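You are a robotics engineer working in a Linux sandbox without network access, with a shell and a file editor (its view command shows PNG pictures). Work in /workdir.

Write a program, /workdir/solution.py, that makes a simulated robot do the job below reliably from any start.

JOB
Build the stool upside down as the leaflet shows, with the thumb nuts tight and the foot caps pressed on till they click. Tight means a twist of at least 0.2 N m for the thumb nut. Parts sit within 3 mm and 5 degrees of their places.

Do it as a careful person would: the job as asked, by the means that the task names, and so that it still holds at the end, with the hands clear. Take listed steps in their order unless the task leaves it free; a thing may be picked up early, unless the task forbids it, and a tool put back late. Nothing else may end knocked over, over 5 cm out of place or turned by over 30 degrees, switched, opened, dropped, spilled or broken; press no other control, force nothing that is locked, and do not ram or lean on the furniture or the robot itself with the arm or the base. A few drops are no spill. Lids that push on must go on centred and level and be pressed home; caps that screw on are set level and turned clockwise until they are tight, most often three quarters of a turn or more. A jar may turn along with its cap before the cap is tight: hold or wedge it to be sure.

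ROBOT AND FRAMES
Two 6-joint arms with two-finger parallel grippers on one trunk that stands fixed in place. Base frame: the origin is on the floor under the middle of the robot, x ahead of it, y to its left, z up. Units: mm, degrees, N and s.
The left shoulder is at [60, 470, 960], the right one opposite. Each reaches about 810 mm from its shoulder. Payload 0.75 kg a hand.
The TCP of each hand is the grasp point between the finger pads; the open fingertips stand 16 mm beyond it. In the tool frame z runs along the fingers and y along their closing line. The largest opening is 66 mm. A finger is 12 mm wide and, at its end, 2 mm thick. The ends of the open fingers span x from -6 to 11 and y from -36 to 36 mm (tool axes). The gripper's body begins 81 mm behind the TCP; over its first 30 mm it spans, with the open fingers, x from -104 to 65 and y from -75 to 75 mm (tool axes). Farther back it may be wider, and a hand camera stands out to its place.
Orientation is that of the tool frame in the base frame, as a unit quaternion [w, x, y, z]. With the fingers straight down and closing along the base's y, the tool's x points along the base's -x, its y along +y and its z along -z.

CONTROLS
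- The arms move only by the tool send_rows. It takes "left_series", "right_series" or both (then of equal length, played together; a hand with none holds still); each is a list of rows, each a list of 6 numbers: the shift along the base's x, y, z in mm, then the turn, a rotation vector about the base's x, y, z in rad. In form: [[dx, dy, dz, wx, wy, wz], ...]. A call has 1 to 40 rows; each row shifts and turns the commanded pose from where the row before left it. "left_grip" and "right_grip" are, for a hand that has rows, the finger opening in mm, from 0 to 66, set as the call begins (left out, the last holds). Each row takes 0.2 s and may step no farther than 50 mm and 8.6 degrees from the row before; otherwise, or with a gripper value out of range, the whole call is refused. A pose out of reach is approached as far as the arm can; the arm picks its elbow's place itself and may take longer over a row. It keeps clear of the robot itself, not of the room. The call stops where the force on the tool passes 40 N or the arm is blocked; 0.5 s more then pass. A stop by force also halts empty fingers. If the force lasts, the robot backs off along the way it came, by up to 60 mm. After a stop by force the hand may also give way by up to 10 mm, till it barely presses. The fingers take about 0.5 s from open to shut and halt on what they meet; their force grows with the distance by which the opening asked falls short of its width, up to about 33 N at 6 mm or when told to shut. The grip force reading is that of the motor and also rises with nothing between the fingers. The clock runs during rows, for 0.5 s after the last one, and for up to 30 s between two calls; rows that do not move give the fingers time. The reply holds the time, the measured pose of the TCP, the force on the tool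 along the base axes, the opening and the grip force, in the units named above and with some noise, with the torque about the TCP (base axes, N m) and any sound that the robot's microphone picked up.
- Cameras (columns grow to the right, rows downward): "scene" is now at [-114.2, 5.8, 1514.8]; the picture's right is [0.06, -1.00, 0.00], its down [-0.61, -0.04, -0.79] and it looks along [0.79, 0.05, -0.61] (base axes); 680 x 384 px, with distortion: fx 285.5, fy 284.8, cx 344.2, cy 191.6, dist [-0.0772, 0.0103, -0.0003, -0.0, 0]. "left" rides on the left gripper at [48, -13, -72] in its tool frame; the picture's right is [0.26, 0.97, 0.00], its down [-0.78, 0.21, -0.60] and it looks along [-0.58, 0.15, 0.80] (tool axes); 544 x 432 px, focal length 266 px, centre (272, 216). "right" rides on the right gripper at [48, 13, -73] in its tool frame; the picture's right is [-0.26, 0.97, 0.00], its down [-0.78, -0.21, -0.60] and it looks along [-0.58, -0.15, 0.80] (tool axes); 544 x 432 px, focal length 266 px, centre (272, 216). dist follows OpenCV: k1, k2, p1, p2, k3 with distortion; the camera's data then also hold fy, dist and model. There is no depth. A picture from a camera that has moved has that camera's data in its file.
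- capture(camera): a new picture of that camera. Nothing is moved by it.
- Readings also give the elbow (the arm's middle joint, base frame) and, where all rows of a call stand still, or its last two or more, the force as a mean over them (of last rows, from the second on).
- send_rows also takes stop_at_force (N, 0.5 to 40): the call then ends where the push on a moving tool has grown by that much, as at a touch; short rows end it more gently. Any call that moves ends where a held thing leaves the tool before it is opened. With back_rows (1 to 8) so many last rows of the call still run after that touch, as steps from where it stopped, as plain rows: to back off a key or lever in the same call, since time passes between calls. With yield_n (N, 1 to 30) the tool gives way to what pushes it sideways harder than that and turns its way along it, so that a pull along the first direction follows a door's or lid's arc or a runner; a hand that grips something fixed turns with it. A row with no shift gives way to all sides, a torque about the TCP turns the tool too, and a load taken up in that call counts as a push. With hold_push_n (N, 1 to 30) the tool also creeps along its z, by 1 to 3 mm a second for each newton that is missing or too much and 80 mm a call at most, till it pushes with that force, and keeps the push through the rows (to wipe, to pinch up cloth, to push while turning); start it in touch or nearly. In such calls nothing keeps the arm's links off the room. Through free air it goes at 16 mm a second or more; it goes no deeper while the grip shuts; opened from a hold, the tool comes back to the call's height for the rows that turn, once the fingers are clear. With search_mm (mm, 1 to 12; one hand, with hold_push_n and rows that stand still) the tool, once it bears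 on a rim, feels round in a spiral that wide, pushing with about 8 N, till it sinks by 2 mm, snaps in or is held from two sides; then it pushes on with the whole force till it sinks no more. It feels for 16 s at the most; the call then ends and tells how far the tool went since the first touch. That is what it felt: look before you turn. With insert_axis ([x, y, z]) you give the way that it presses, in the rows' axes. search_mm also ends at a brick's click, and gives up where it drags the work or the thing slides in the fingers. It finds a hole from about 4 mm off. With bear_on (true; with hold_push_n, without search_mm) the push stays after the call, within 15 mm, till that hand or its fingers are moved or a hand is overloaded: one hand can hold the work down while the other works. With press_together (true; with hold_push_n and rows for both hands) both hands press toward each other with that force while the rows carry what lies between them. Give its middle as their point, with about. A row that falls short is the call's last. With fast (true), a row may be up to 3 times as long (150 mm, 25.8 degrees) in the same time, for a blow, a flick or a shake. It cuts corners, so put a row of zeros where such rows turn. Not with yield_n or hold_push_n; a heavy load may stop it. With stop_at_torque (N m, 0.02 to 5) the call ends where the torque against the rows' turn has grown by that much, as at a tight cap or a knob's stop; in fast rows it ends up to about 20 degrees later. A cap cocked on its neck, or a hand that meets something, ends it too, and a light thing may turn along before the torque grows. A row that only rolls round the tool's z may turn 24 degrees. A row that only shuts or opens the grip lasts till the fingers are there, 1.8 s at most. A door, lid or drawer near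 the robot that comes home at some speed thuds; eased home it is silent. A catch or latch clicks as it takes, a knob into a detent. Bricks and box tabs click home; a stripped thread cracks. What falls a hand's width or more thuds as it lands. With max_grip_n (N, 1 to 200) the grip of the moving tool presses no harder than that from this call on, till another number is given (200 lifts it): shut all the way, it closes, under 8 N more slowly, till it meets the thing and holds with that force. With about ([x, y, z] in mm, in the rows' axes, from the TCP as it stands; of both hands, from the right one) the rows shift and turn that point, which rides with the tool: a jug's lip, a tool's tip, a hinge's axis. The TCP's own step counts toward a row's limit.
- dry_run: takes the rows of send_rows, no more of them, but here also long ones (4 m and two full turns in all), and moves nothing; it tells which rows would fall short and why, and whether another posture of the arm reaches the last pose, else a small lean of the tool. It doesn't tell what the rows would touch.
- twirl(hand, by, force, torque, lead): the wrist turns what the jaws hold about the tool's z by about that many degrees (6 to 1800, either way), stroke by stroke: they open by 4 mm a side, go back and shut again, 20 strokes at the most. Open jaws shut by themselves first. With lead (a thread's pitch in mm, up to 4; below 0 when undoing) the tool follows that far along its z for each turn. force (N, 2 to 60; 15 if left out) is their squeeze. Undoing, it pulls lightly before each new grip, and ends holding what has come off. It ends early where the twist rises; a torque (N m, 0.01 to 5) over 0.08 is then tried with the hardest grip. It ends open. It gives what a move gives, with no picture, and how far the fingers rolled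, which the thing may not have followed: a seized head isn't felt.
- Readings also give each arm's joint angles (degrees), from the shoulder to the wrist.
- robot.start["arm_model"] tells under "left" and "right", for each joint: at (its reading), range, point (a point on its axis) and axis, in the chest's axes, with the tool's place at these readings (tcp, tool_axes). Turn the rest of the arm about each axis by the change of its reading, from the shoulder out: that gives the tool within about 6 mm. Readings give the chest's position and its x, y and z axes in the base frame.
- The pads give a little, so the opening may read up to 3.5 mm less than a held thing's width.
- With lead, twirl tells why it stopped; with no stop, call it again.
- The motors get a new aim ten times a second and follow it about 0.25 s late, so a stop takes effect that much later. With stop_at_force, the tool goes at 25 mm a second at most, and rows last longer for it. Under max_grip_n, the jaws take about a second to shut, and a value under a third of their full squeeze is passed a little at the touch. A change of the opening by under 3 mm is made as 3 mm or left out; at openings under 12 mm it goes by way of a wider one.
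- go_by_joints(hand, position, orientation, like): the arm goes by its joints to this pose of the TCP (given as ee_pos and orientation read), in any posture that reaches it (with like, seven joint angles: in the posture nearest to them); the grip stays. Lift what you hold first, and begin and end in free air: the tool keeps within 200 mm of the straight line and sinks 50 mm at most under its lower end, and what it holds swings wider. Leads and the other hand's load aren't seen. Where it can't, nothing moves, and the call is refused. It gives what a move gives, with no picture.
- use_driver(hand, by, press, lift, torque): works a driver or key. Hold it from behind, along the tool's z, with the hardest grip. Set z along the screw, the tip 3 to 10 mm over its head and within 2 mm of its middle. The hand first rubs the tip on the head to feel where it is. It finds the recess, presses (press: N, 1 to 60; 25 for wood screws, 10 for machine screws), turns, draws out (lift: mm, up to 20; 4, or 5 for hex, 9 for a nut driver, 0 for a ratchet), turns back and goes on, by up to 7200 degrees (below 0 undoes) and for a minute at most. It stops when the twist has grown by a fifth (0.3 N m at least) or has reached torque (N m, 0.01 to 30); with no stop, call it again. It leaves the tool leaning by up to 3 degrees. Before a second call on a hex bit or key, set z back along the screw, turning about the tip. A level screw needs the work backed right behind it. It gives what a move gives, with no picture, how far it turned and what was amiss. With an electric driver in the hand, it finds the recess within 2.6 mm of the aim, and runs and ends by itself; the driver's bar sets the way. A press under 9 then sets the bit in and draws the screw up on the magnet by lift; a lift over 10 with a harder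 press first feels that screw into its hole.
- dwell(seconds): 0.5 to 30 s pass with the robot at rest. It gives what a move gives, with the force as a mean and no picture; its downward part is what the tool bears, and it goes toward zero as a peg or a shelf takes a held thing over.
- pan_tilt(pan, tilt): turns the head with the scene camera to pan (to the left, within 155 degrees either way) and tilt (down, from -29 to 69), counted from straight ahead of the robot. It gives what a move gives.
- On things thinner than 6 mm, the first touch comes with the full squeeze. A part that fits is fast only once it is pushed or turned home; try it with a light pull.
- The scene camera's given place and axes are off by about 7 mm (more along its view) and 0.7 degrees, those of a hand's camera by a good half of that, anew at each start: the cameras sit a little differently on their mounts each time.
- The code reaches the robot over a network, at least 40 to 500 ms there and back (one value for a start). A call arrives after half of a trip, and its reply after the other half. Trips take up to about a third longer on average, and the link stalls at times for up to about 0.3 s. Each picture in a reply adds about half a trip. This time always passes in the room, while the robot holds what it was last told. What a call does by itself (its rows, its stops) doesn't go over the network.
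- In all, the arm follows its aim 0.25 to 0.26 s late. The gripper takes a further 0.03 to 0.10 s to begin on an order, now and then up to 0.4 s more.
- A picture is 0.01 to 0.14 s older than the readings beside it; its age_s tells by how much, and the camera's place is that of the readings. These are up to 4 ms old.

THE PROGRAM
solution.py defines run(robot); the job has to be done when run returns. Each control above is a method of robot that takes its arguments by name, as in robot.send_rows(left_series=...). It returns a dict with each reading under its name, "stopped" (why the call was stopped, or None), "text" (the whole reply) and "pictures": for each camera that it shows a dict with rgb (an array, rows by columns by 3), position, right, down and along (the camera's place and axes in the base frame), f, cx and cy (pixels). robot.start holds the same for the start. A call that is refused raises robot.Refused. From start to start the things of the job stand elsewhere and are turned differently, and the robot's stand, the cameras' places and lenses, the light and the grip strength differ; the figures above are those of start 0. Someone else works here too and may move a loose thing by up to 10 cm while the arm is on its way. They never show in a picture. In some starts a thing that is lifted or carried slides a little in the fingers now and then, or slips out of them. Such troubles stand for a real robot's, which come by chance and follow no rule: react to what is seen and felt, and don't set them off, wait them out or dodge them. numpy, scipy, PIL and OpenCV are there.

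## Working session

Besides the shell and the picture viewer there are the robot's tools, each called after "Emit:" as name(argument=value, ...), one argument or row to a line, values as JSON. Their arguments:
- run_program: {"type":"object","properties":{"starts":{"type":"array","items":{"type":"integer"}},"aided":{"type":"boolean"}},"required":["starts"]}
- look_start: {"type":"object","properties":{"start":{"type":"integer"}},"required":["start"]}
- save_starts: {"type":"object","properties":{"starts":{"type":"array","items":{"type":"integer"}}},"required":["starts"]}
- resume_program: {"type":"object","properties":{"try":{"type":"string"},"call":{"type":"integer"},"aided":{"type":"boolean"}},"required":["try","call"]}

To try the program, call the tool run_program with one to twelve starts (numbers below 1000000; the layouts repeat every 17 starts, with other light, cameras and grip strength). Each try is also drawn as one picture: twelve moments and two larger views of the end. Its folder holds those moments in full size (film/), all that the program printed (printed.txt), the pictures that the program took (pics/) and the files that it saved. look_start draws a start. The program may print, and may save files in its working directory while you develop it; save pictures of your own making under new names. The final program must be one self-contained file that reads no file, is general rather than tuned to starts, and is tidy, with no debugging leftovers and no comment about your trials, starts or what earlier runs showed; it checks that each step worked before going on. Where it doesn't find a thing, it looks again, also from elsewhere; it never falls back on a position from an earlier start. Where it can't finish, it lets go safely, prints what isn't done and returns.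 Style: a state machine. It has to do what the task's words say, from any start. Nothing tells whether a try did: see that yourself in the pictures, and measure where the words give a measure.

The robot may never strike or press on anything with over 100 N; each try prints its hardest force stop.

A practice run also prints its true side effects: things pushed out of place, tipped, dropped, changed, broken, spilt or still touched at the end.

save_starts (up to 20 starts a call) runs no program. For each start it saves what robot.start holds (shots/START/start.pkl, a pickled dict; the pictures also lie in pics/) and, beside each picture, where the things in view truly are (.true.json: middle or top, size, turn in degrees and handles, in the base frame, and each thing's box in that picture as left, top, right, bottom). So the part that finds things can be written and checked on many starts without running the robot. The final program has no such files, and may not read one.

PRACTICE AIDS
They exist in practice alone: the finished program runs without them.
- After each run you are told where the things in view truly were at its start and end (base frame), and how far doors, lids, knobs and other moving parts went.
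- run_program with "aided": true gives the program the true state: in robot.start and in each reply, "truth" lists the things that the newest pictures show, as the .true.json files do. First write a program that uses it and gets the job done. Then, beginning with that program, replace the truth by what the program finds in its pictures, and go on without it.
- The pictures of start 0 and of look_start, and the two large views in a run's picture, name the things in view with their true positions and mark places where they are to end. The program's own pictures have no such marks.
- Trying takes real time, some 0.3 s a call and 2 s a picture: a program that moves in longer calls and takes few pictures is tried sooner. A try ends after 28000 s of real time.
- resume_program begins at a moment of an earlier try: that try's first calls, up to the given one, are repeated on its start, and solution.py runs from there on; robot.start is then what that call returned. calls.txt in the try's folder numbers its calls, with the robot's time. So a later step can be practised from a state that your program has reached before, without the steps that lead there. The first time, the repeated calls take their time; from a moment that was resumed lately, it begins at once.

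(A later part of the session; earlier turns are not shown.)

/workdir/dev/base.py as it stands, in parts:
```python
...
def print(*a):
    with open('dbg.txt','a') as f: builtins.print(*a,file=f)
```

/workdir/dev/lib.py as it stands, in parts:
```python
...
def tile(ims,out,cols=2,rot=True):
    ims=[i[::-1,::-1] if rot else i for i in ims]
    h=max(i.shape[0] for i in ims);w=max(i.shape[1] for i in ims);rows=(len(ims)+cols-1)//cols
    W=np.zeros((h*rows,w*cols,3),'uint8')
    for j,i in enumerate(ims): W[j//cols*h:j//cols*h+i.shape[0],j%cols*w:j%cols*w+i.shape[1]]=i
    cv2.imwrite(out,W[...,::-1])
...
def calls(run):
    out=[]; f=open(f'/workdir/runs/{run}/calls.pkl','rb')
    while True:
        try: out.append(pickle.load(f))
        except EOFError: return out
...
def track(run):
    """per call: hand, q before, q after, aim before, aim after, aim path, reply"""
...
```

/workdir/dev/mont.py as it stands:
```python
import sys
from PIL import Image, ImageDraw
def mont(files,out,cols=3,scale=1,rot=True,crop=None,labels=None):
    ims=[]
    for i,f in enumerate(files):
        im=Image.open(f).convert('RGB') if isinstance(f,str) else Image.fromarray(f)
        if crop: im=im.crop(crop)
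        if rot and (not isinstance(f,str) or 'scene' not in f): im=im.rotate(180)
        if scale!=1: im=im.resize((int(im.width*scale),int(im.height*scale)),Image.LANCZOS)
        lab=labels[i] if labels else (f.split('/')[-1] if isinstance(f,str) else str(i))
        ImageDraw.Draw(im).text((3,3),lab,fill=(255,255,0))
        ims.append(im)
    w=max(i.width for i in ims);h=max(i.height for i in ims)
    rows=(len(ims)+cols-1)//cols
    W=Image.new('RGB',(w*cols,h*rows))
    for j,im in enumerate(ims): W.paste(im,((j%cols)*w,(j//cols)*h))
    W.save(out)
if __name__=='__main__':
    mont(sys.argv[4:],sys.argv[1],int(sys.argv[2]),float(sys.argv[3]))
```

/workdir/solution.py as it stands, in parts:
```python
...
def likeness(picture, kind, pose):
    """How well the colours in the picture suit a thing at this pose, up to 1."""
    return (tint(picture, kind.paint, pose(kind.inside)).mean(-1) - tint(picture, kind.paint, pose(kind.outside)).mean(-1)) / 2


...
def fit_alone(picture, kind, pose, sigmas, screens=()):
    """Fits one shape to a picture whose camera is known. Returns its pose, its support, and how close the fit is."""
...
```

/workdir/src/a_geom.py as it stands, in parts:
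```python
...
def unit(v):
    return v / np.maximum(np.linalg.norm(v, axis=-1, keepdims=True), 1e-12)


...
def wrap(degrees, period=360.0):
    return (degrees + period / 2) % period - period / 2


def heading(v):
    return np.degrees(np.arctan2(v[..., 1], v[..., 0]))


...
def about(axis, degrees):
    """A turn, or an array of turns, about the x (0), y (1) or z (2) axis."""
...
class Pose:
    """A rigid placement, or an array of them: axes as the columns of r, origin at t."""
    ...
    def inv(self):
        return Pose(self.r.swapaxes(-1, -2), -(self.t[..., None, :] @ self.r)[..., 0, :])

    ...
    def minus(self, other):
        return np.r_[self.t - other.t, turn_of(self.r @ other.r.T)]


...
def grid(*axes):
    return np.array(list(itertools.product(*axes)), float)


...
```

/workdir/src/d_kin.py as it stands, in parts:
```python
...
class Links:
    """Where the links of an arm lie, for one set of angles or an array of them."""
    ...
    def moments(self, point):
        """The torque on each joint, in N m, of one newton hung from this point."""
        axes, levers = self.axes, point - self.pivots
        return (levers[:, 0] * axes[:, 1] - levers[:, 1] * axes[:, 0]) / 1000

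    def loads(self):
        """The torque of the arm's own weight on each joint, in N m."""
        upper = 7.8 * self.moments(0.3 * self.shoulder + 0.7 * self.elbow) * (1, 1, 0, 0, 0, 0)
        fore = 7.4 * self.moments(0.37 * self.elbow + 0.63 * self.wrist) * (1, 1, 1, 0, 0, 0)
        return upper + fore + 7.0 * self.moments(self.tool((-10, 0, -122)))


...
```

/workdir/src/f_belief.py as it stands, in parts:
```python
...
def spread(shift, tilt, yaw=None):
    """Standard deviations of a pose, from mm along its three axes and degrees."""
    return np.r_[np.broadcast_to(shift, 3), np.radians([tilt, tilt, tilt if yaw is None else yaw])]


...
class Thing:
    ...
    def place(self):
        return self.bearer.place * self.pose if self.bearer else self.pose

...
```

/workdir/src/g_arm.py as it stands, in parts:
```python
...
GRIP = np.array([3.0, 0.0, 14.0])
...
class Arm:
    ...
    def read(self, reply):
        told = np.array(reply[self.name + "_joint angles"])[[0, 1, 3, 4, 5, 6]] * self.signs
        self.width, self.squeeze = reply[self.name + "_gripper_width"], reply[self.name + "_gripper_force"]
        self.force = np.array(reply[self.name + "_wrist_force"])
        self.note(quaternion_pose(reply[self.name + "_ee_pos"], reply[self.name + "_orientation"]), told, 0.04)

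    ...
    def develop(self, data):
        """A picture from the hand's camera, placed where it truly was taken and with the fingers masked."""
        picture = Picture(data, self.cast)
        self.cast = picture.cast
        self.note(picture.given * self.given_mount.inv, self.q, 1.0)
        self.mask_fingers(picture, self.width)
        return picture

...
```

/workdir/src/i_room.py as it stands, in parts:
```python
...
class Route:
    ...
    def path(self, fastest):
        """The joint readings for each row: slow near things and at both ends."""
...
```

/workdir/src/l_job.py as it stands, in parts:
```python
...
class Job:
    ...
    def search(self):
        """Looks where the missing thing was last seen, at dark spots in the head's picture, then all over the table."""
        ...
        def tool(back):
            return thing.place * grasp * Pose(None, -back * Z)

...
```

```bash
cd /workdir; grep -h ">>" runs/0[012]*/dbg.txt | sed 's/^.*>> //' | sed "s/'stops so far: [0-9]*'//; s/[0-9.]\+/N/g" | sort | uniq -c | sort -rn | head -30 | cut -c1-220; sed -n '/^ 35[0-9]/,/^ 392/p' runs/024_start3/dbg.txt | grep -v "stops so far: [0-9]*'\]" | cut -c1-210 | head -120
```

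```text
   1422 send_rows []
    355 go_by_joints []
    280 send_rows [, 'stopped in row N (right hand): the torque grew by the amount asked; the commanded pose is now the measured one']
     52 send_rows ['stops so far: N, the hardest at N N']
     35 send_rows ["right joints allow a turn about the tool's z of: [N, -N]"]
     27 go_by_joints ['stops so far: N, the hardest at N N']
     22 send_rows [, 'stopped in row N (right hand): the arm was blocked; the commanded pose is now the measured one']
     16 send_rows [, 'stopped in row N (left hand): the arm was blocked; the commanded pose is now the measured one']
     14 send_rows ['stops so far: N, the hardest at N N', 'stopped in row N (left hand): the force on the tool passed its limit at N N (the readings are from after the stop); the commanded pose is now the measured one']
      3 twirl ['fingers rolled: N', 'strokes: N']
      2 send_rows [, 'stopped in row N (left hand): the torque grew by the amount asked; the commanded pose is now the measured one']
      2 send_rows ['stopped in row N (right hand): the held thing left the tool; the commanded pose is now the measured one']
      1 send_rows [, 'stopped in row N (left hand): the held thing left the tool; the commanded pose is now the measured one']
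      1 send_rows ['the right tool went since the first touch: [N, -N, -N]']
      1 send_rows ['the right tool went since the first touch: [-N, N, -N]']
      1 send_rows ['heard: snap']
      1 send_rows ["left joints allow a turn about the tool's z of: [N, -N]"]
      1 go_by_joints [, 'stopped (left hand): the held thing left the tool; the commanded pose is now the measured one']
 351  489.6   follow l 14 miss [ 0.09 -0.35  0.06 -0.04  0.12  0.06] F [ 2.  -0.2  0.1]
 352  489.6   nut/cap [504.34 532.97 740.59] clar 0.86 hole 0.00 nut 0.24 0.14 cap 0.42 0.17
 352  489.6   sighting cap [504.03 532.32 740.59] sup 0.42 like 1.00 shine -0.65
 352  489.6   look l [-0.27 -0.22 -0.28 -0.14  0.05  0.04] seat 0.74 leg 0.77 stra 0.69 stra 0.64 cap 0.42
 353  492.1   follow l 6 miss [ 0.23 -0.07 -0.16 -0.21  0.36  0.06] F [0.6 0.1 2. ]
 354  492.1   nut/cap [501.85 533.05 740.56] clar 0.99 hole -0.00 nut 0.26 0.13 cap 0.51 0.22
 354  492.1   sighting cap [501.87 532.07 740.56] sup 0.51 like 1.00 shine -0.65
 354  492.1   look l [-0.03 -0.19  0.25  0.02  0.    0.  ] seat 0.66 leg 0.74 stra 0.71 stra 0.67 cap 0.40
 355  494.1   follow l 4 miss [ 0.19 -0.03  0.07 -0.01  0.04 -0.28] F [ 1.3 -0.7  1. ]
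 356  494.1   nut/cap [501.84 533.13 740.52] clar 1.09 hole -0.00 nut 0.34 0.11 cap 0.52 0.23
 356  494.1   sighting cap [501.95 532.59 740.52] sup 0.52 like 1.00 shine -0.66
 356  494.1   found again cap [504.34 530.63 740.48] -> cap [501.95 532.59 740.52] -2 0.3770491803278688 0.99 0.52
 356  494.1   nut/cap [320.4  250.68 740.52] clar 0.36 hole -1.00 nut 0.22 0.13 cap 0.40 0.20
 356  494.1   sighting cap [325.45 253.68 740.52] sup 0.40 like 0.49 shine -1.78
 356  494.1   nut/cap [332.9  270.68 740.52] clar 0.40 hole -0.00 nut 0.14 0.07 cap 0.21 0.11
 356  494.1   sighting cap [332.24 268.81 740.52] sup 0.21 like 0.66 shine -1.87
 356  494.1   look l [ 0.05 -0.2   0.04 -0.01 -0.04 -0.  ] seat 1.00 leg 0.71 stra 0.74 stra 0.63 cap 0.57 cap 0.35
 357  495.6   nudge [ 1.05 -1.72 -0.05  0.12 -0.09 -0.42] by [ 3.75 -4.42  3.5 ] exp [ 0.97 -1.67 -0.09  0.04  0.32  0.18] got [ 1.12 -1.7  -0.7   0.12  0.28  0.  ]
 358  497.0   gripped leg 16.0 29.0 [ 0.23 -0.27 -0.54  0.05  0.36  0.44]
 359  499.2   follow l 7 miss [ 0.01 -0.73 -0.05 -0.06 -0.09  0.15] F [ 0.4 -0.3 -9.9]
 360  499.2   nut/cap [501.88 534.95 740.51] clar 0.92 hole -0.01 nut 0.29 0.12 cap 0.53 0.27
 360  499.2   sighting cap [502.17 532.98 740.51] sup 0.53 like 1.00 shine -0.66
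 360  499.2   look l [ 0.05  0.11 -0.13  0.03 -0.02 -0.01] seat 0.91 leg 0.25 stra 0.65 stra 0.64 cap 0.50 | held 0.2524271844660194 [-0.    0.   -0.    0.01  0.01  0.  ]
 360  499.2 === FIT cpu 35 19:32:37
 360  499.2   route l to [294.24 150.04 950.72] q [-62.   5. 106.  15.  63. 109.] length 475 least gap 25.7
 361  504.0   follow l 17 miss [ 0.49 -0.24  0.1   0.62 -0.49 -0.88] F [ 6.1 -4.  -7.8]
 362  504.0   nut/cap [325.39 260.71 740.44] clar 0.84 hole -0.02 nut 0.31 0.13 cap 0.52 0.28
 362  504.0   sighting cap [325.42 258.28 740.44] sup 0.52 like 0.99 shine -0.82
 362  504.0   look l [ 0.01 -0.19  0.29  0.03 -0.03 -0.05] seat 0.34 leg 0.60 leg 0.11 cap 0.50 | held 0.10514018691588785 [-0.    0.    0.   -0.02 -0.    0.  ]
 363  506.4   follow l 5 miss [-0.44 -1.54 -0.35  0.58  0.73 -1.14] F [-6.1  5.2 18. ]
 364  506.4   nut/cap [325.43 258.22 740.41] clar 0.85 hole -0.00 nut 0.19 0.09 cap 0.54 0.31
 364  506.4   look l [-0.34 -0.37  0.15  0.05 -0.02 -0.02] seat 0.48 leg 0.60 leg 0.09 cap 0.51 | held 0.0947867298578199 [-0.  0.  0.  0.  0. -0.]
 365  507.9   follow l 1 miss [-0.13 -1.48 -0.4  -0.1   0.58 -0.45] F [-7.3  4.2 17.2]
 365  507.9   joints [ -1.86   3.16 -16.01   1.08   1.02  -0.52] got [-0.85 -0.25 -0.99 -0.08  0.22  0.1 ]
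 366  508.9   follow l 1 miss [-0.13 -1.48 -0.36 -0.11  0.42 -0.55] F [-8.1  6.3 18.5]
 366  508.9   joints [ -1.01   3.41 -15.02   1.16   0.81  -0.62] got [ 0.24 -0.62 -0.07 -0.17  0.01  0.06]
 367  510.0   follow l 1 miss [-0.13 -1.44 -0.28 -0.01  0.21 -0.54] F [-7.7  5.2 18.7]
 367  510.0   joints [ -1.25   4.03 -14.95   1.33   0.8   -0.68] got [ 0.54 -0.43 -0.4  -0.09 -0.11 -0.1 ]
 368  510.0   look l [-0.04 -0.19  0.13  0.04 -0.02 -0.  ] seat 0.50 leg 0.62 leg 0.11 cap 0.57 | held 0.10926365795724466 [ 0.  0.  0. -0. -0.  0.]
 368  510.0   feel [ 0.83 -4.58 21.02 -1.38 -0.8   0.46] pent [ 0.63  0.27 -0.1 ]
 369  511.6   nudge [-0.83  4.58 -8.01  0.    0.    0.  ] by [-0.63  4.28 -6.06] exp [-0.89  4.54 -7.82  0.22  0.09 -0.11] got [-2.11 -0.08 -6.82 -0.32 -0.08 -0.55]
 369  511.6   feel [-1.28 -4.66 14.19 -1.7  -0.87 -0.08] pent [3.05 2.42 0.28]
 370  512.6   nudge [ 1.28  4.66 -5.28  0.    0.    0.  ] by [ 1.63  2.71 -5.73] exp [ 1.34  4.68 -5.16  0.27  0.07  0.15] got [-1.37  0.39 -4.26 -0.14  0.09 -0.02]
 370  512.6   feel [-2.64 -4.27  9.93 -1.85 -0.78 -0.1 ] pent [ 6.66  5.13 -0.11]
 371  513.6   nudge [ 2.64  4.27 -3.57  0.    0.    0.  ] by [ 2.84  2.67 -3.07] exp [ 2.59  4.3  -3.48  0.18  0.09  0.25] got [ 3.   -0.64 -0.35 -0.48 -0.19  0.17]
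 371  513.6   feel [ 0.35 -4.91  9.58 -2.33 -0.97  0.07] pent [ 7.08  8.19 -2.78]
 372  514.7   nudge [-0.35  4.91 -3.43  0.    0.    0.  ] by [0.3  3.16 0.87] exp [-0.31  4.97 -3.52  0.55  0.22 -0.01] got [-0.54  4.73 -4.09  0.48  0.2  -0.09]
 372  514.7   feel [-0.18 -0.18  5.49 -1.85 -0.77 -0.01] pent [ 7.68  6.55 -0.22]
 373  515.7   nudge [ 0.18  0.18 -9.49  0.    0.    0.  ] by [  0.73  -1.52 -11.09] exp [ 0.31  0.26 -9.25  0.22 -0.02 -0.14] got [ 1.86  0.12 -7.93 -0.09 -0.22 -0.13]
 373  515.7   feel [ 1.67 -0.06 -2.44 -1.94 -0.99 -0.14] pent [ 6.58  5.77 -2.11]
 374  516.8   nudge [-1.67  0.06 -0.89  0.    0.    0.  ] by [-4.27 -0.54  0.21] exp [-1.66  0.05 -0.65  0.02  0.01  0.24] got [-1.55  1.06 -2.    0.11  0.09  0.25]
 374  516.8   feel [ 0.12  1.01 -4.44 -1.84 -0.9   0.1 ] pent [4.14 3.3  0.47]
 374  516.8   lower [ 0.12  1.01 15.06 -1.84 -0.9   0.1 ] pent [4.14 3.3  0.47] F [-9.8 -0.3 17.3]
 375  517.8   nudge [-0.12 -1.01 -7.    0.    0.    0.  ] by [-2.22 -4.36 -8.25] exp [-0.17 -0.81 -8.03  0.3   0.08  0.47] got [-3.48 -2.91 -8.12  0.21  0.14  0.22]
 375  517.8   lower [-3.36 -1.9   6.94 -1.63 -0.77  0.32] pent [5.43 3.45 0.02] F [-10.8   1.6  18.1]
 376  518.8   nudge [ 3.36  1.9  -7.    0.    0.    0.  ] by [ 3.01  1.75 -7.6 ] exp [ 3.34  1.89 -6.89  0.07 -0.01  0.07] got [-0.32 -0.99 -7.33 -0.07 -0.04 -0.33]
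 376  518.8   lower [-3.68 -2.89 -0.39 -1.7  -0.8  -0.01] pent [ 9.23  6.68 -0.58] F [-10.8   0.8  19. ]
 377  519.9   nudge [ 3.68  2.89 -4.62  0.    0.    0.  ] by [ 4.48  0.14 -3.22] exp [ 3.65  2.89 -4.63  0.32  0.15  0.21] got [ 3.09  1.07 -4.89  0.08  0.05  0.19]
 377  519.9   lower [-0.59 -1.81 -5.27 -1.62 -0.75  0.18] pent [ 9.86  7.38 -0.62] F [-13.3   1.1  18.3]
 380  524.8   follow l 9 miss [ 0.1   1.05  0.32 -0.43 -0.22  0.97] F [ 0.1  0.  -1.9]
 380  524.8 === CHECK cpu 36 19:33:11
 381  524.8   look l [-0.28 -0.12  0.19  0.05 -0.04  0.01] seat 0.63 leg 0.61 leg 0.17 cap 0.60
 381  524.8 CHECK leg 0.17 [-0.34 -0.38 -0.33  0.01 -0.    0.17]
 381  524.8   route l to [373.86 112.11 850.1 ] q [-45.  38.  76. -10.  77. -42.] length 529 least gap 26.0
 382  532.5   follow l 15 miss [-0.29 -0.83 -0.59 -0.45  0.24 -0.09] F [ 2.6 -3.6 20.4]
 383  532.5   nut/cap [322.91 260.73 740.4 ] clar 0.79 hole -0.06 nut 0.26 0.13 cap 0.34 0.20
 383  532.5   sighting cap [323.22 260.57 740.4 ] sup 0.34 like 0.99 shine -0.81
 383  532.5   look l [ 0.24  0.37  0.8  -0.15  0.19  0.06] seat 0.79 leg 0.74 leg 0.09 leg 0.75 stra 0.18 cap 0.37
 383  532.5 CHECK again leg 0.09 [-0.21 -0.16 -0.27  0.01 -0.01  0.05]
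 383  532.5   route l to [378.31 173.54 822.88] q [-25.  32. 104. -52.  62. -51.] length 219 least gap 21.8
 384  536.8   follow l 9 miss [-0.71 -3.66 -1.34 -3.68  1.24 -1.6 ] F [  7.5 -11.7  37.1]
 385  536.8   look l [ 0.01 -0.37 -0.07  0.13 -0.21 -0.1 ] seat 0.72 leg 0.82 leg 0.10 leg 0.83 stra 0.81 stra 0.50 cap 0.66
 385  536.8 CHECK again leg 0.10 [-0.16 -0.16 -0.38  0.01  0.    0.07]
 385  536.8 UPSET CHECK Upset('the leg does not sit right')
 385  536.8 === REGROUP cpu 37 19:33:24
 388  541.7   follow l 7 miss [ 0.14  1.23  0.4   0.44 -0.32  0.65] F [-0.5  0.2 -2.4]
 389  541.7   look l [ 0.11  0.32 -0.54 -0.06  0.04  0.13] seat 0.48 leg 0.87 leg 0.72 leg 0.59 stra 0.74 stra 0.72 cap 0.71
 389  541.7 === CHOOSE cpu 37 19:33:29
 389  541.7 === SEARCH cpu 37 19:33:29
 389  541.7   route l to [ 300.  600. 1060.] q [ 29. -18. 108.   0.  89.   9.] length 537 least gap 62.0
 390  545.8   follow l 14 miss [ 0.13  0.79  0.94  0.12 -0.62  0.65] F [3.2 0.2 1.7]
 391  545.8   sighting washer board [ 392.96 -256.55  740.21] sup 0.62 like 0.58 shine 0.09
 391  545.8   found again washer board [ 391.48 -255.42  741.3 ] -> washer board [ 392.96 -256.55  740.21] 2 0.4772727272727273 0.66 0.62
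 391  545.8   nut/cap [353.56 544.02 740.21] clar 0.21 hole 0.08 nut 0.21 0.13 cap 0.52 0.24
 391  545.8   sighting cap [353.22 544.19 740.21] sup 0.52 like 0.91 shine -0.53
 391  545.8   found again cap [353.56 539.02 740.21] -> cap [353.22 544.19 740.21] 13 0.4 0.85 0.52
 391  545.8   nut/cap [463.67 469.5  740.21] clar 0.20 hole -0.14 nut 0.53 0.28 cap 0.48 0.30
 391  545.8   sighting cap [461.77 468.35 740.21] sup 0.48 like 0.83 shine -0.57
 391  545.8   nut/cap [507.   534.84 740.21] clar 0.18 hole 0.13 nut 0.40 0.15 cap 0.50 0.23
 391  545.8   sighting cap [506.85 530.37 740.21] sup 0.50 like 0.83 shine -0.28
 391  545.8   nut/cap [ 355.22 -391.02  740.21] clar 0.24 hole -0.03 nut 0.46 0.17 cap 0.40 0.24
 391  545.8   sighting cap [ 349.61 -389.35  740.21] sup 0.40 like 0.64 shine -0.86
 391  545.8   sighting leg [427.12 223.17 740.21] sup 0.28 like 0.52 shine 0.46
 391  545.8   sighting leg [400.2  223.44 762.21] sup 0.28 like 0.47 shine 0.29
 391  545.8   overlook seat 0.54 wash 0.62 leg 0.67 leg 0.72 leg 0.71 stra 0.60 stra 0.58 cap 0.40 cap 0.50 cap 0.45 cap 0.65 nut 0.48 nut 0.73 nut 0.52 wash 0.70 nut 0.68 wash 0.90 wash 0.75 wash 0.81
 391  545.8   route l to [308.15 150.13 854.9 ] q [-53.  19. 106.   1.  55. -54.] length 574 least gap 62.0
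```

```bash
cd /workdir; ls runs/024_start3/looks | sed -n '/035[0-9]/,/0392/p' | tr '\n' ' '; python3 dev/mont.py /tmp/m.png 2 0.62 runs/024_start3/looks/0356.jpg runs/024_start3/looks/0360.jpg runs/024_start3/looks/0362.jpg runs/024_start3/looks/0381.jpg; sed -n '/^ 34[89]/p' runs/024_start3/dbg.txt | cut -c1-200
```

```text
0352.jpg 0354.jpg 0356.jpg 0360.jpg 0362.jpg 0364.jpg 0368.jpg 0381.jpg 0383.jpg 0385.jpg 0389.jpg 0391.jpg 0393.jpg 0399.jpg 0401.jpg 0407.jpg 0409.jpg 0411.jpg 0417.jpg 0419.jpg 0421.jpg 0427.jpg 0429.jpg 0431.jpg 0437.jpg 0439.jpg 0441.jpg 0447.jpg 0449.jpg 0451.jpg 0457.jpg 0459.jpg 0461.jpg 0467.jpg 0469.jpg 0471.jpg 0477.jpg 0479.jpg 0481.jpg 0487.jpg 0489.jpg 0491.jpg 0497.jpg 0499.jpg 0501.jpg 0507.jpg 0509.jpg 0511.jpg 0517.jpg 0519.jpg 0521.jpg  348  479.2     >> send_rows ['stops so far: 14']
 348  479.2   follow l 9 miss [ 0.23 -0.45  0.23 -0.22 -0.19  0.15] F [ 0.2  0.2 -1.8]
 349  479.2   nut/cap [352.95 544.01 740.58] clar 0.59 hole -0.04 nut 0.27 0.13 cap 0.58 0.29
 349  479.2   sighting cap [353.92 539.68 740.58] sup 0.58 like 0.84 shine -0.80
 349  479.2   found again cap [352.95 539.01 740.54] -> cap [353.92 539.68 740.58] 3 0.45 0.84 0.58
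 349  479.2   nut/cap [501.72 532.96 740.58] clar 0.84 hole 0.01 nut 0.33 0.16 cap 0.51 0.22
 349  479.2   sighting cap [502.06 531.99 740.58] sup 0.51 like 1.00 shine -0.66
 349  479.2   look l [ 1.21  0.29 -0.02 -0.03  0.11 -0.04] leg 0.65 stra 0.73 stra 0.70 cap 0.55 cap 0.53 cap 0.40
 349  479.2 === CHOOSE cpu 33 19:32:25
 349  479.2   direct leg [552.09 462.65 740.65] -> [301.11 150.28 762.59] left 1.5 apart 8.5
 349  479.2 === PICK cpu 33 19:32:25
 349  479.2 PICK leg [552.09 462.65 740.65] left cost 1.5 tilt 15 to [301.11 150.28 762.59] slot
 349  479.2   route l to [530.53 448.03 955.83] q [ -7.  14.  92.  11.  62. 135.] length 406 least gap 24.7
```

View /tmp/m.png

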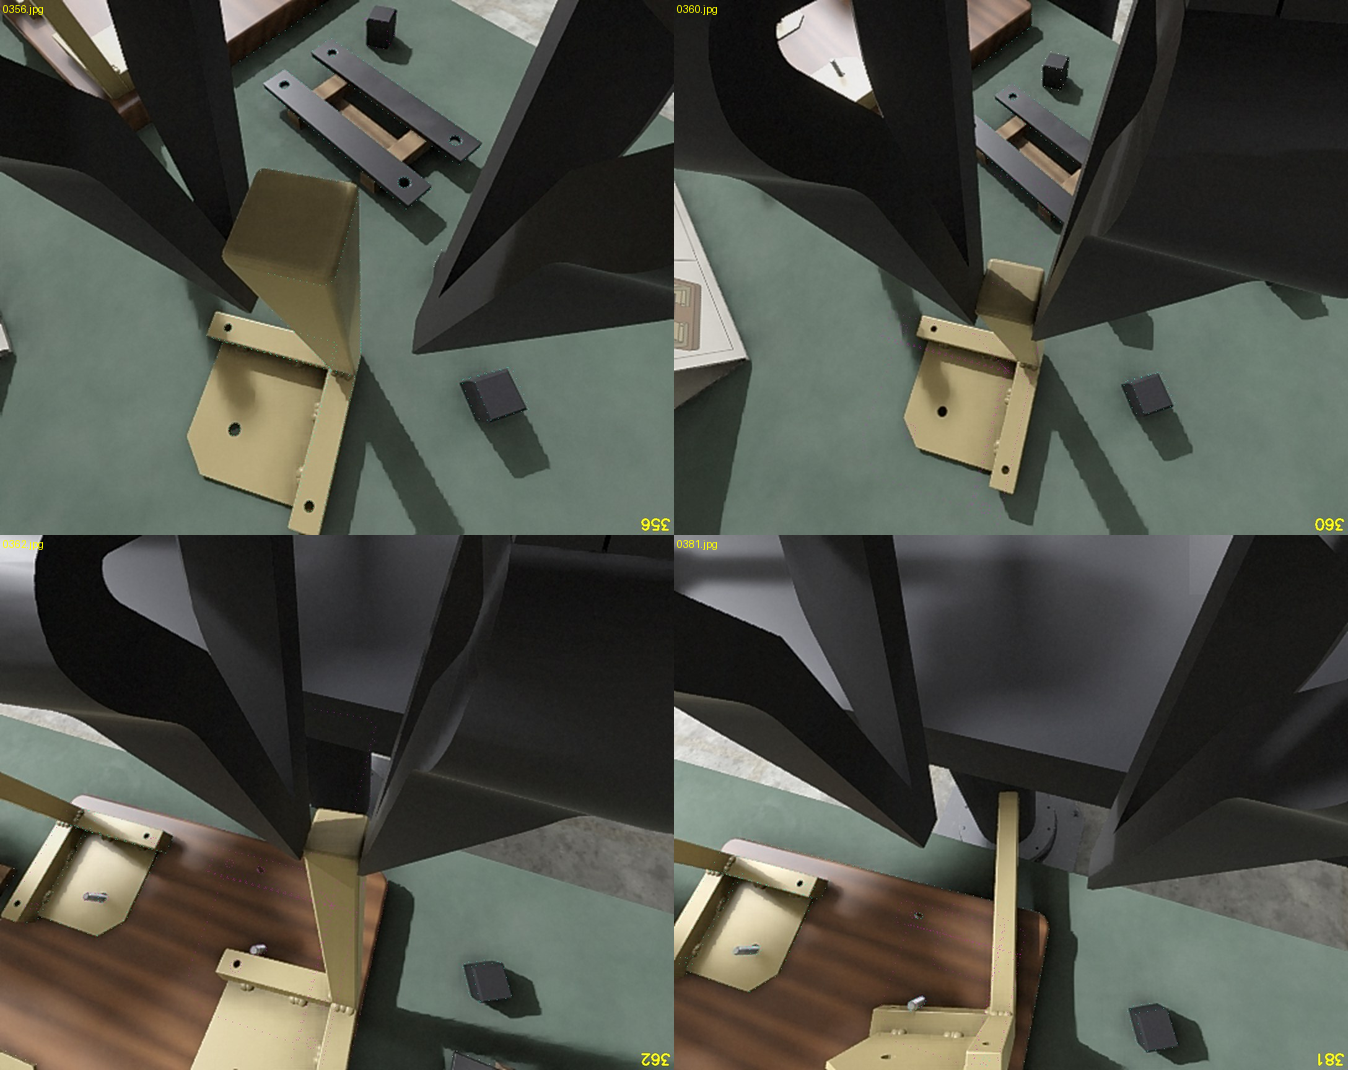

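```bash
cd /workdir; ls runs/024_start3/pics | head -8; ls runs/024_start3/pics | wc -l; grep -h "held" runs/024_start3/dbg.txt runs/024_start7/dbg.txt | grep "look" | sed 's/.*| held //' | awk '{printf "%.2f ", $1}'; echo; cat runs/024_start3/pics/$(ls runs/024_start3/pics | grep json | sed -n 20p) | head -c 600; echo; cat dev/t8.py
```

```text
000_left.json
000_left.png
000_right.json
000_right.png
000_scene.json
000_scene.png
007_scene.json
007_scene.png
250
0.65 0.64 0.65 0.65 0.67 0.68 0.70 0.68 0.62 0.61 0.57 0.29 0.61 0.71 0.71 0.71 0.67 0.67 0.34 0.70 0.70 0.68 0.58 0.64 0.64 0.62 0.47 0.25 0.11 0.09 0.11 0.74 0.75 0.62 0.61 0.79 0.73 0.73 0.71 0.68 0.58 0.59 0.59 0.67 0.67 0.59 0.61 0.64 0.64 0.68 0.66 0.67 0.66 0.62 0.58 0.64 0.37 0.78 0.80 0.67 0.64 0.67 0.67 0.67 0.67 0.71 0.84 0.79 0.75 0.68 0.79 0.74 0.73 0.88 0.60 0.85 0.83 0.88 0.48 0.46 0.44 0.88 0.94 0.69 0.75 0.73 0.82 0.57 0.80 0.92 0.75 0.90 0.87 0.37 0.76 0.80 0.77 
{"position": [558.9, 166.9, 1062.3], "right": [-0.925, -0.379, 0.0285], "down": [-0.3428, 0.8645, 0.3673], "along": [-0.1638, 0.33, -0.9297], "f": 266.1, "cx": 272.0, "cy": 216.0, "age_s": 0.097}
"""offline: plan the whole job on the surveyed worlds"""
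exec(open('/workdir/dev/lib.py').read())
import time
VERB='-v' in sys.argv
def dbg(*a):
    if VERB and a[0].strip() in('direct','strokes'): print('    ',*a)
def surveyed(s):
    run='023_start%d'%s; start=pickle.load(open(f'runs/{run}/start.pkl','rb'))
    w=World(); arms={n:Arm(n,start,w.belief) for n in SIDES}
    for a in arms.values(): a.find_mount(Picture(start['pictures'][a.name]))
    for _,n,kw,r in calls(run):
        if n!='capture':
            for a in arms.values(): a.read(r)
            continue
        d=r['pictures'][kw['camera']]
        if kw['camera']=='scene':
            p=Picture(d); cam=Thing(p.given); w.belief.add(cam,spread(5,.5)); w.chart(p); w.study(p,cam,1500)
        else:
            a=arms[kw['camera']]; w.study(a.develop(d),a.camera,620)
    return w,list(arms.values()),start
def go(w,arm,tool,width,held=None):
    beads=hand_beads(arm,width); up=None
    if held: beads=np.vstack([beads,thing_beads(held.kind,held.pose)]); up=held.pose.r[:,2] if held.kind is LEG else None
    q=arm.joints_for(tool,None); t0=time.time(); r=Route(Room.of(w),arm,q,beads,up); n=len(r.path(32 if up is not None else 48)); arm.q=q; arm.correct(0)
    return '[%d rows gap %.0f %.1fs]'%(n,r.gaps.min(),time.time()-t0)
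def do(w,arms,m,t0):
    a,t,h=m.arm,m.thing,HANDLING[m.thing.kind]; dt=time.time()-t0
    if m.cost>WORST_COST: print('  IMPOSSIBLE',t.kind.name,t.place.t); return False
    out=''
    for o in arms:
        if o is not a and not o.parked: out+='P'+go(w,o,Pose(about(2,20*o.side)@DOWN,(300,600*o.side,1060)),40); o.parked=True
    a.parked=False; p0=t.place
    out+=go(w,a,p0*m.grasp*Pose(None,-h.standoff*Z),h.opening); q1=a.joints_for(p0*m.grasp,None)
    a.q=a.joints_for((p0*m.grasp).shifted((h.entry+22)*Z),None); a.correct(0); t.bearer,t.pose=a,m.grasp.inv
    out+=go(w,a,m.goal.shifted((h.entry+26)*Z)*m.grasp,h.width,t); q2=a.joints_for(m.goal*m.grasp,None)
    a.q=a.joints_for(m.goal*m.grasp*Pose(None,-h.standoff*Z),None); a.correct(0)
    w.lay(t,m.goal,RESTING)
    if m.slot: m.slot.thing=t; t.loose=False
    tilt=np.degrees(np.arcsin(-m.grasp.r[2,0]))
    print('  %-6s %s cost %4.1f tilt %3.0f'%(t.kind.name,a.name[0],m.cost,tilt),p0.t[:2].round(),'->',m.goal.t[:2].round(),'slot' if m.slot else 'SPOT','j3 %.0f %.0f j6 %.0f %.0f'%(q1[2],q2[2],q1[5],q2[5]),'%.1fs'%dt,out); return True
def plan_all(w,arms,pl,slots):
    print('seat',w.seat.place.t.round(),'%.0f'%wrap(w.seat.place.yaw,90),'reach %.0f'%pl.stud_reach(np.zeros(3)))
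    for _ in range(8):
        if pl.stud_reach(np.zeros(3))<=NUT_REACH: break
        t0=time.time(); shift,way=pl.seat_shift(); print('  shift',shift,[t.kind.name for t in way],'%.0f'%pl.stud_reach(shift))
        if way: do(w,arms,pl.to_spot(way[0],keep_out=lambda p,room:pl.swept_gap(p[None],1.2*shift)<room+25),t0)
        else: w.seat.pose=w.seat.pose.shifted(shift); break
    for kind in (LEG,STRAP,WASHER,NUT,CAP):
        for _ in range(12):
            things=[t for t in w.of(kind) if t.loose]; free=[s for s in slots if s.kind is kind and not s.thing]
            if not things or not free: break
            t0=time.time(); m=pl.next_move(things,free)
            try:
                if not do(w,arms,m,t0): break
            except Upset as e: print('  UPSET',e,kind.name,m.cost); break
            if kind is NUT and m.slot:
                t0=time.time(); a,tool,ang=pl.strokes(m.thing); print('       strokes',a.name[0],'tilt %.0f'%(180-tool.lean),ang,'%.1fs'%(time.time()-t0),'j3 %.0f'%a.joints_for(tool,None)[2])
if __name__=='__main__':
  for s in [int(a) for a in sys.argv[1:] if a.isdigit()] or (102,103,104,107,110,112,115,118):
    w,arms,start=surveyed(s); print(s,end=' ')
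    plan_all(w,arms,Planner(w,arms,start),stool_slots(w.grain))
```

```bash
cd /workdir; cat >> dev/lib.py <<'E'
def load_job(run,call):
    import enum
    g=globals()
    class U(pickle.Unpickler):
        def persistent_load(s,i): return None if i[0]=='robot' else g[i[1]] if i[0]=='g' else g[i[1]][i[2]]
    return U(open(f'/workdir/runs/{run}/states/{call}.pkl','rb')).load()[2]
def pic_at(run,call):
    f=glob.glob(f'/workdir/runs/{run}/pics/{call:03d}_*.json')[0]; d=json.load(open(f)); d['rgb']=cv2.imread(f[:-4]+'png')[...,::-1]; return d
def reply_at(run,call): return next(r for c,n,kw,r in calls(run) if c==call)
def dbg(*a): pass
def dbg_look(*a): pass
def D(t): return t*[1,1,1,57.3,57.3,57.3]
E
cat > /tmp/a.py <<'E'
exec(open('/workdir/dev/lib.py').read())
import time
run='024_start3'
job=load_job(run,360); arm=job.arms[0]; t=arm.held
base=t.pose
def refind(p,thing,arm,slide,across):
    up=unit(thing.pose.r[:,2]*(1,0,1))
    a,b,c=grid(np.arange(-slide,slide+1,slide/16),np.linspace(-across,across,5),np.arange(-36,37,1.5)).T
    moves=Pose(about(1,c),GRIP)*Pose(np.tile(np.eye(3),(len(a),1,1)),a[:,None]*up+b[:,None]*np.cross(Y,up)-GRIP)
    tried=moves*thing.pose
    score=likeness(p,thing.kind,arm.place*tried)
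    out=[]
    for k in np.argsort(-score)[:40:5]:
        pose,sup,close=fit_alone(p,thing.kind,arm.place*tried[k],spread(3,3))
        loc=arm.place.inv*pose
        out.append((sup,score[k],a[k],b[k],c[k],loc))
    return sorted(out,key=lambda o:-o[0])
for c in (360,362,364,368):
    arm.read(reply_at(run,c-1)); p=arm.develop(pic_at(run,c)); t0=time.time()
    o=refind(p,t,arm,48,4)
    print(c,'%.1fs'%(time.time()-t0),[np.round(x[:5],2).tolist() for x in o[:3]],'grip in leg',o[0][5].inv(GRIP),'turn',D(o[0][5].minus(base))[3:],'lean %.1f'%(arm.place*o[0][5]).lean)
print(base.inv(GRIP))
E
python3 /tmp/a.py
```

```text
Traceback (most recent call last):
  File "/tmp/a.py", line 19, in <module>
    arm.read(reply_at(run,c-1)); p=arm.develop(pic_at(run,c)); t0=time.time()
                                               ~~~~~~^^^^^^^
  File "<string>", line 88, in pic_at
IndexError: list index out of range
```

```bash
cd /workdir; ls runs/024_start3/pics | grep png | tr '\n' ' ' | head -c 1500; echo; sed -n '355,365p' runs/024_start3/calls.txt
```

```text
000_left.png 000_right.png 000_scene.png 007_scene.png 009_left.png 012_left.png 014_left.png 017_left.png 021_right.png 023_right.png 026_right.png 028_right.png 032_left.png 035_left.png 037_left.png 042_left.png 044_left.png 046_left.png 051_left.png 068_left.png 072_right.png 074_right.png 076_right.png 085_right.png 087_right.png 090_right.png 094_right.png 133_right.png 135_right.png 136_right.png 164_right.png 167_right.png 169_right.png 174_right.png 176_right.png 178_right.png 180_right.png 189_right.png 209_right.png 216_right.png 220_right.png 222_right.png 224_right.png 228_right.png 231_right.png 233_right.png 235_right.png 248_right.png 250_right.png 252_right.png 254_right.png 259_right.png 265_right.png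 281_right.png 283_right.png 285_right.png 288_right.png 292_right.png 310_right.png 323_right.png 325_right.png 327_right.png 329_right.png 333_right.png 335_right.png 337_right.png 339_right.png 356_right.png 359_left.png 362_left.png 364_left.png 367_left.png 379_left.png 391_left.png 394_left.png 397_left.png 399_left.png 403_left.png 405_left.png 407_left.png 411_left.png 425_left.png 427_left.png 429_left.png 433_left.png 435_scene.png 437_left.png 443_left.png 445_scene.png 451_left.png 453_scene.png 455_left.png 461_left.png 463_scene.png 465_left.png 471_left.png 473_scene.png 475_left.png 481_left.png 483_scene.png 485_left.png 491_left.png 493_scene.png 495_left.png 501_left.png 503_scene.png 505_left.png 511_left.png 513_scene.png 515_left.png 521_le
355 494.1 s send_rows
356 494.2 s capture
357 495.6 s send_rows
358 497.0 s send_rows
359 499.2 s send_rows
360 499.3 s capture
361 504.0 s send_rows
362 504.1 s capture
363 506.4 s send_rows
364 506.5 s capture
365 507.9 s send_rows
```

```bash
cd /workdir; python3 - <<'E'
s=open('dev/lib.py').read()
s=s.replace("""    f=glob.glob(f'/workdir/runs/{run}/pics/{call:03d}_*.json')[0]; d=""","""    k=[c for c,n,kw,r in calls(run) if n=='capture'].index(call)
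    f=[f for f in sorted(glob.glob(f'/workdir/runs/{run}/pics/*.json'),key=lambda f:int(os.path.basename(f).split('_')[0])) if not os.path.basename(f).startswith('000')][k]; d=""")
open('dev/lib.py','w').write(s)
E
python3 /tmp/a.py
```

```text
360 0.2s [[0.7, 0.7, -48.0, 4.0, -3.0], [0.7, 0.7, -45.0, 4.0, -1.5], [0.63, 0.7, -39.0, -4.0, -6.0]] grip in leg [  0.22   4.82 173.59] turn [ 1.26 -2.13 -0.25] lean 1.6
362 0.2s [[0.19, 0.51, -36.0, 0.0, 9.0], [0.19, 0.51, -33.0, -4.0, 3.0], [0.18, 0.51, -42.0, 0.0, 4.5]] grip in leg [  1.85   0.48 165.45] turn [-1.77  9.77 -0.63] lean 10.6
364 0.2s [[0.21, 0.56, -33.0, 0.0, 6.0], [0.17, 0.54, -36.0, 0.0, 7.5], [0.17, 0.56, -36.0, -4.0, 4.5]] grip in leg [  0.33   0.31 161.89] turn [0.72 6.74 2.55] lean 7.7
368 0.2s [[0.17, 0.52, -36.0, 0.0, 6.0], [0.15, 0.51, -45.0, 0.0, 4.5], [0.15, 0.54, -33.0, -2.0, 3.0]] grip in leg [  0.73  -0.94 167.31] turn [0.63 6.4  2.68] lean 7.1
[ -0.02   0.05 129.46]
```

```bash
cd /workdir; cat > /tmp/a.py <<'E'
exec(open('/workdir/dev/lib.py').read())
import re
for run in ('024_start7','024_start3'):
  for t in track(run):
    st=t['r']['stopped']
    if st and 'blocked' in st:
        k=int(re.search(r'row (\d+)',st).group(1)); L=Links(t['sh'],t['q'])
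        aims=t['path']; a=aims[min(k,len(aims)-1)]
        tot=L.loads()[1]+6.5*L.moments(L.tool(GRIP))[1]
        print(t['c'],'row',k,'of',len(aims)-1,'tot %.1f'%tot,'q-aim',(t['q']-a)[:3],'tool off %.0f'%np.linalg.norm(L.tool.t-Links(t['sh'],a).tool.t),'prev %.0f'%np.linalg.norm(L.tool.t-Links(t['sh'],aims[k-1]).tool.t),'moved %.0f'%np.linalg.norm(L.tool.t-Links(t['sh'],t['q0']).tool.t),'cmd moved %.0f'%np.linalg.norm(Links(t['sh'],a).tool.t-Links(t['sh'],aims[0]).tool.t), 'start off %.0f'%np.linalg.norm(Links(t['sh'],t['q0']).tool.t-Links(t['sh'],aims[0]).tool.t))
  off=[(np.linalg.norm(Links(t['sh'],t['q']).tool.t-Links(t['sh'],t['path'][-1]).tool.t),t['c']) for t in track(run) if not t['r']['stopped']]
  print(np.round(sorted(off)[-12:]).tolist())
T=pickle.load(open('dev/truth.pkl','rb')); print(type(T), list(T)[:3], T[list(T)[0]][:2] if isinstance(T[list(T)[0]],list) else list(T[list(T)[0]].items())[:3])
E
python3 /tmp/a.py | cut -c1-400
```

```text
35 row 4 of 40 tot 11.3 q-aim [ 0.08 15.01 -8.81] tool off 90 prev 98 moved 30 cmd moved 60 start off 65
38 row 5 of 16 tot 11.4 q-aim [-1.12 13.03 -7.96] tool off 78 prev 80 moved 18 cmd moved 27 start off 60
177 row 4 of 17 tot 12.4 q-aim [ -5.04  21.56 -18.81] tool off 124 prev 108 moved 35 cmd moved 93 start off 77
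180 row 4 of 40 tot 12.3 q-aim [ 0.54 20.76 -6.86] tool off 166 prev 141 moved 25 cmd moved 86 start off 71
183 row 4 of 40 tot 12.2 q-aim [ 0.64 20.51 -7.03] tool off 161 prev 137 moved 17 cmd moved 78 start off 75
206 row 4 of 14 tot 11.6 q-aim [-5.53 14.49 -5.78] tool off 116 prev 99 moved 47 cmd moved 95 start off 76
235 row 4 of 13 tot 11.6 q-aim [-5.83 16.11 -7.53] tool off 120 prev 102 moved 45 cmd moved 96 start off 67
238 row 9 of 19 tot 11.7 q-aim [-0.45  9.15 -2.17] tool off 74 prev 77 moved 9 cmd moved 8 start off 66
241 row 6 of 8 tot 11.5 q-aim [-0.84 10.27 -3.95] tool off 74 prev 78 moved 40 cmd moved 33 start off 62
244 row 5 of 5 tot 11.4 q-aim [-0.42  9.41 -2.68] tool off 72 prev 72 moved 20 cmd moved 19 start off 64
247 row 4 of 4 tot 11.3 q-aim [-0.31  8.15 -0.45] tool off 72 prev 72 moved 17 cmd moved 14 start off 65
250 row 3 of 3 tot 11.2 q-aim [-0.17  7.89 -0.01] tool off 72 prev 72 moved 18 cmd moved 10 start off 63
253 row 6 of 6 tot 11.0 q-aim [ 0.1   8.26 -0.82] tool off 69 prev 69 moved 22 cmd moved 23 start off 61
308 row 4 of 40 tot 12.3 q-aim [ 6.46 15.51 -7.93] tool off 125 prev 106 moved 39 cmd moved 102 start off 79
311 row 4 of 4 tot 12.1 q-aim [-0.77 10.45 -5.07] tool off 77 prev 77 moved 25 cmd moved 34 start off 69
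333 row 5 of 30 tot 12.0 q-aim [ 0.91 12.72 -5.53] tool off 96 prev 92 moved 33 cmd moved 39 start off 68
336 row 7 of 26 tot 12.2 q-aim [-1.77  9.73 -1.59] tool off 93 prev 89 moved 29 cmd moved 28 start off 66
339 row 4 of 4 tot 12.0 q-aim [ 1.06  8.77 -2.09] tool off 76 prev 76 moved 24 cmd moved 26 start off 69
342 row 3 of 3 tot 11.9 q-aim [ 0.39  7.78 -0.05] tool off 77 prev 77 moved 17 cmd moved 14 start off 71
345 row 3 of 3 tot 11.8 q-aim [0.01 7.52 0.27] tool off 77 prev 77 moved 14 cmd moved 10 start off 72
379 row 4 of 30 tot 11.6 q-aim [ 5.71 16.07 -9.11] tool off 114 prev 96 moved 36 cmd moved 91 start off 75
400 row 8 of 40 tot 11.5 q-aim [ 2.54  9.67 -2.07] tool off 81 prev 78 moved 36 cmd moved 67 start off 68
403 row 13 of 35 tot 11.1 q-aim [ 1.25  9.1  -1.41] tool off 68 prev 68 moved 53 cmd moved 55 start off 55
406 row 6 of 17 tot 11.0 q-aim [ 1.96 10.8  -3.09] tool off 73 prev 72 moved 34 cmd moved 15 start off 49
[[71.0, 341.0], [71.0, 209.0], [71.0, 179.0], [72.0, 185.0], [72.0, 344.0], [73.0, 347.0], [75.0, 377.0], [75.0, 182.0], [76.0, 204.0], [77.0, 175.0], [77.0, 348.0], [79.0, 306.0]]
163 row 5 of 5 tot 12.4 q-aim [-2.64  9.99 -5.99] tool off 91 prev 91 moved 17 cmd moved 34 start off 85
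166 row 9 of 40 tot 11.6 q-aim [1.14 8.28 0.08] tool off 83 prev 82 moved 128 cmd moved 159 start off 83
169 row 4 of 40 tot 11.3 q-aim [ 1.45 15.66 -9.27] tool off 109 prev 101 moved 54 cmd moved 87 start off 69
172 row 4 of 40 tot 11.0 q-aim [-0.25 17.11 -9.15] tool off 109 prev 101 moved 22 cmd moved 60 start off 72
175 row 5 of 40 tot 10.2 q-aim [ 1.14 11.46 -1.65] tool off 91 prev 98 moved 54 cmd moved 72 start off 46
227 row 4 of 16 tot 11.7 q-aim [-6.28 15.59 -7.2 ] tool off 121 prev 103 moved 42 cmd moved 98 start off 69
257 row 5 of 29 tot 11.1 q-aim [-1.62 10.03 -1.54] tool off 84 prev 81 moved 39 cmd moved 50 start off 69
260 row 8 of 14 tot 11.2 q-aim [ 0.34  8.7  -1.81] tool off 70 prev 74 moved 7 cmd moved 8 start off 62
263 row 4 of 4 tot 11.0 q-aim [ 0.17  8.62 -0.84] tool off 74 prev 74 moved 40 cmd moved 31 start off 64
266 row 5 of 7 tot 10.9 q-aim [-0.17  8.78 -1.28] tool off 72 prev 71 moved 19 cmd moved 15 start off 63
269 row 4 of 4 tot 10.8 q-aim [ 0.02  8.63 -0.73] tool off 73 prev 73 moved 18 cmd moved 17 start off 67
327 row 4 of 21 tot 11.4 q-aim [  5.36  19.69 -15.09] tool off 117 prev 99 moved 35 cmd moved 99 start off 72
330 row 13 of 40 tot 11.2 q-aim [0.38 7.77 0.22] tool off 71 prev 71 moved 43 cmd moved 59 start off 66
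333 row 4 of 4 tot 11.0 q-aim [-0.13  8.2  -1.33] tool off 66 prev 66 moved 57 cmd moved 45 start off 54
[[66.0, 229.0], [66.0, 329.0], [67.0, 268.0], [67.0, 75.0], [69.0, 225.0], [69.0, 255.0], [69.0, 168.0], [69.0, 111.0], [72.0, 325.0], [72.0, 171.0], [83.0, 165.0], [85.0, 161.0]]
<class 'dict'> [0, 1, 2] [{'name': 'stool seat', 'centre': [608.0, 68.0, 761.0], 'size': [300.0, 300.0, 42.0], 'yaw': 87.0, 'tilt': 0, 'foot_top_z': [740.0, 782.0], 'box': [288, 204, 379, 273]}, {'name': 'tie strap', 'centre': [506.0, 343.0, 756.0], 'size': [170.0, 24.0, 5.0], 'yaw': -67.0, 'tilt': 0, 'foot_top_z': [754.0, 759.0], 'box': [231, 241, 281, 260]}]
```

```bash
cd /workdir; cat > /tmp/a.py <<'E'
exec(open('/workdir/dev/lib.py').read())
T=pickle.load(open('dev/truth.pkl','rb'))
print(set(t['name'] for t in T[0]))
for k in range(17):
    out=[]
    for t in T[k]:
        if 'leg' in t['name']:
            R=about(2,t['yaw']); p=np.array(t['centre'])-R@[40,40,0]; 
            rs=[np.linalg.norm(p[:2]-(60,s*470)) for s in (1,-1)]; s=(1,-1)[int(np.argmin(rs))]
            out.append('(%4.0f,%4.0f) r%3.0f a%3.0f'%(p[0],p[1],min(rs),wrap(t['yaw']-heading(p[:2]-(60,s*470)),90)))
    print('%2d'%k,*sorted(out,key=lambda o:o.split('r')[1]))
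E
python3 /tmp/a.py
```

```text
{'tie strap', 'gold stool leg', 'thumb nut', 'foot cap', 'stool seat', 'washer'}
 0 ( 524,-471) r464 a 10 ( 656, 548) r601 a 25 ( 661,-171) r672 a-25 ( 756, 401) r699 a-20
 1 ( 554,-292) r526 a 41 ( 588, 391) r534 a 16 ( 606, 505) r547 a -4 ( 646,-122) r682 a 43
 2 ( 569, 358) r521 a  0 ( 643,-199) r643 a 27 ( 733,-329) r688 a -7 ( 809, 354) r758 a -7
 3 ( 481,-367) r434 a 22 ( 565, 345) r520 a  9 ( 592,-316) r554 a-31 ( 624, 509) r566 a 39
 4 ( 629, 360) r580 a 15 ( 568, 118) r618 a-19 ( 687,-334) r641 a-35 ( 786,-531) r729 a-17
 5 ( 551, 583) r504 a-34 ( 591, 428) r532 a 22 ( 490, -93) r572 a-44 ( 706,-207) r698 a-18
 6 ( 512, 402) r458 a 37 ( 517,-311) r483 a -8 ( 650, 328) r606 a 24 ( 738,-425) r679 a -4
 7 ( 497,-305) r468 a  7 ( 546, 282) r521 a  5 ( 665, 428) r606 a 27 ( 636,-250) r616 a 29
 8 ( 439,-398) r386 a -6 ( 474, 347) r432 a-18 ( 606,-329) r564 a-15 ( 752, 275) r719 a-32
 9 ( 414,-573) r368 a-12 ( 619, 191) r625 a 12 ( 688,-314) r647 a 38 ( 790, 284) r753 a-44
10 ( 498, 458) r438 a  1 ( 525,-330) r485 a 43 ( 679,-359) r629 a-18 ( 693, 327) r649 a  3
11 ( 647,-379) r594 a-13 ( 685,-502) r626 a-38 ( 613, 151) r638 a 38 ( 741, 299) r702 a -6
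12 ( 461,-305) r434 a-33 ( 599, 373) r548 a-41 ( 586, 175) r603 a-34 ( 659,-392) r604 a 26
13 ( 483, 439) r424 a -7 ( 610,-248) r594 a-36 ( 625, 205) r625 a 32 ( 706,-422) r648 a 24
14 ( 602, 299) r568 a  6 ( 649,-443) r590 a  5 ( 673, 224) r660 a 30 ( 791,-340) r743 a-27
15 ( 324,-549) r276 a-27 ( 569, 384) r516 a-12 ( 589,-492) r530 a 30 ( 517, 199) r532 a-25
16 ( 575, 421) r518 a 15 ( 581, 639) r548 a 21 ( 635,-303) r598 a 25 ( 536, -95) r606 a-37
```

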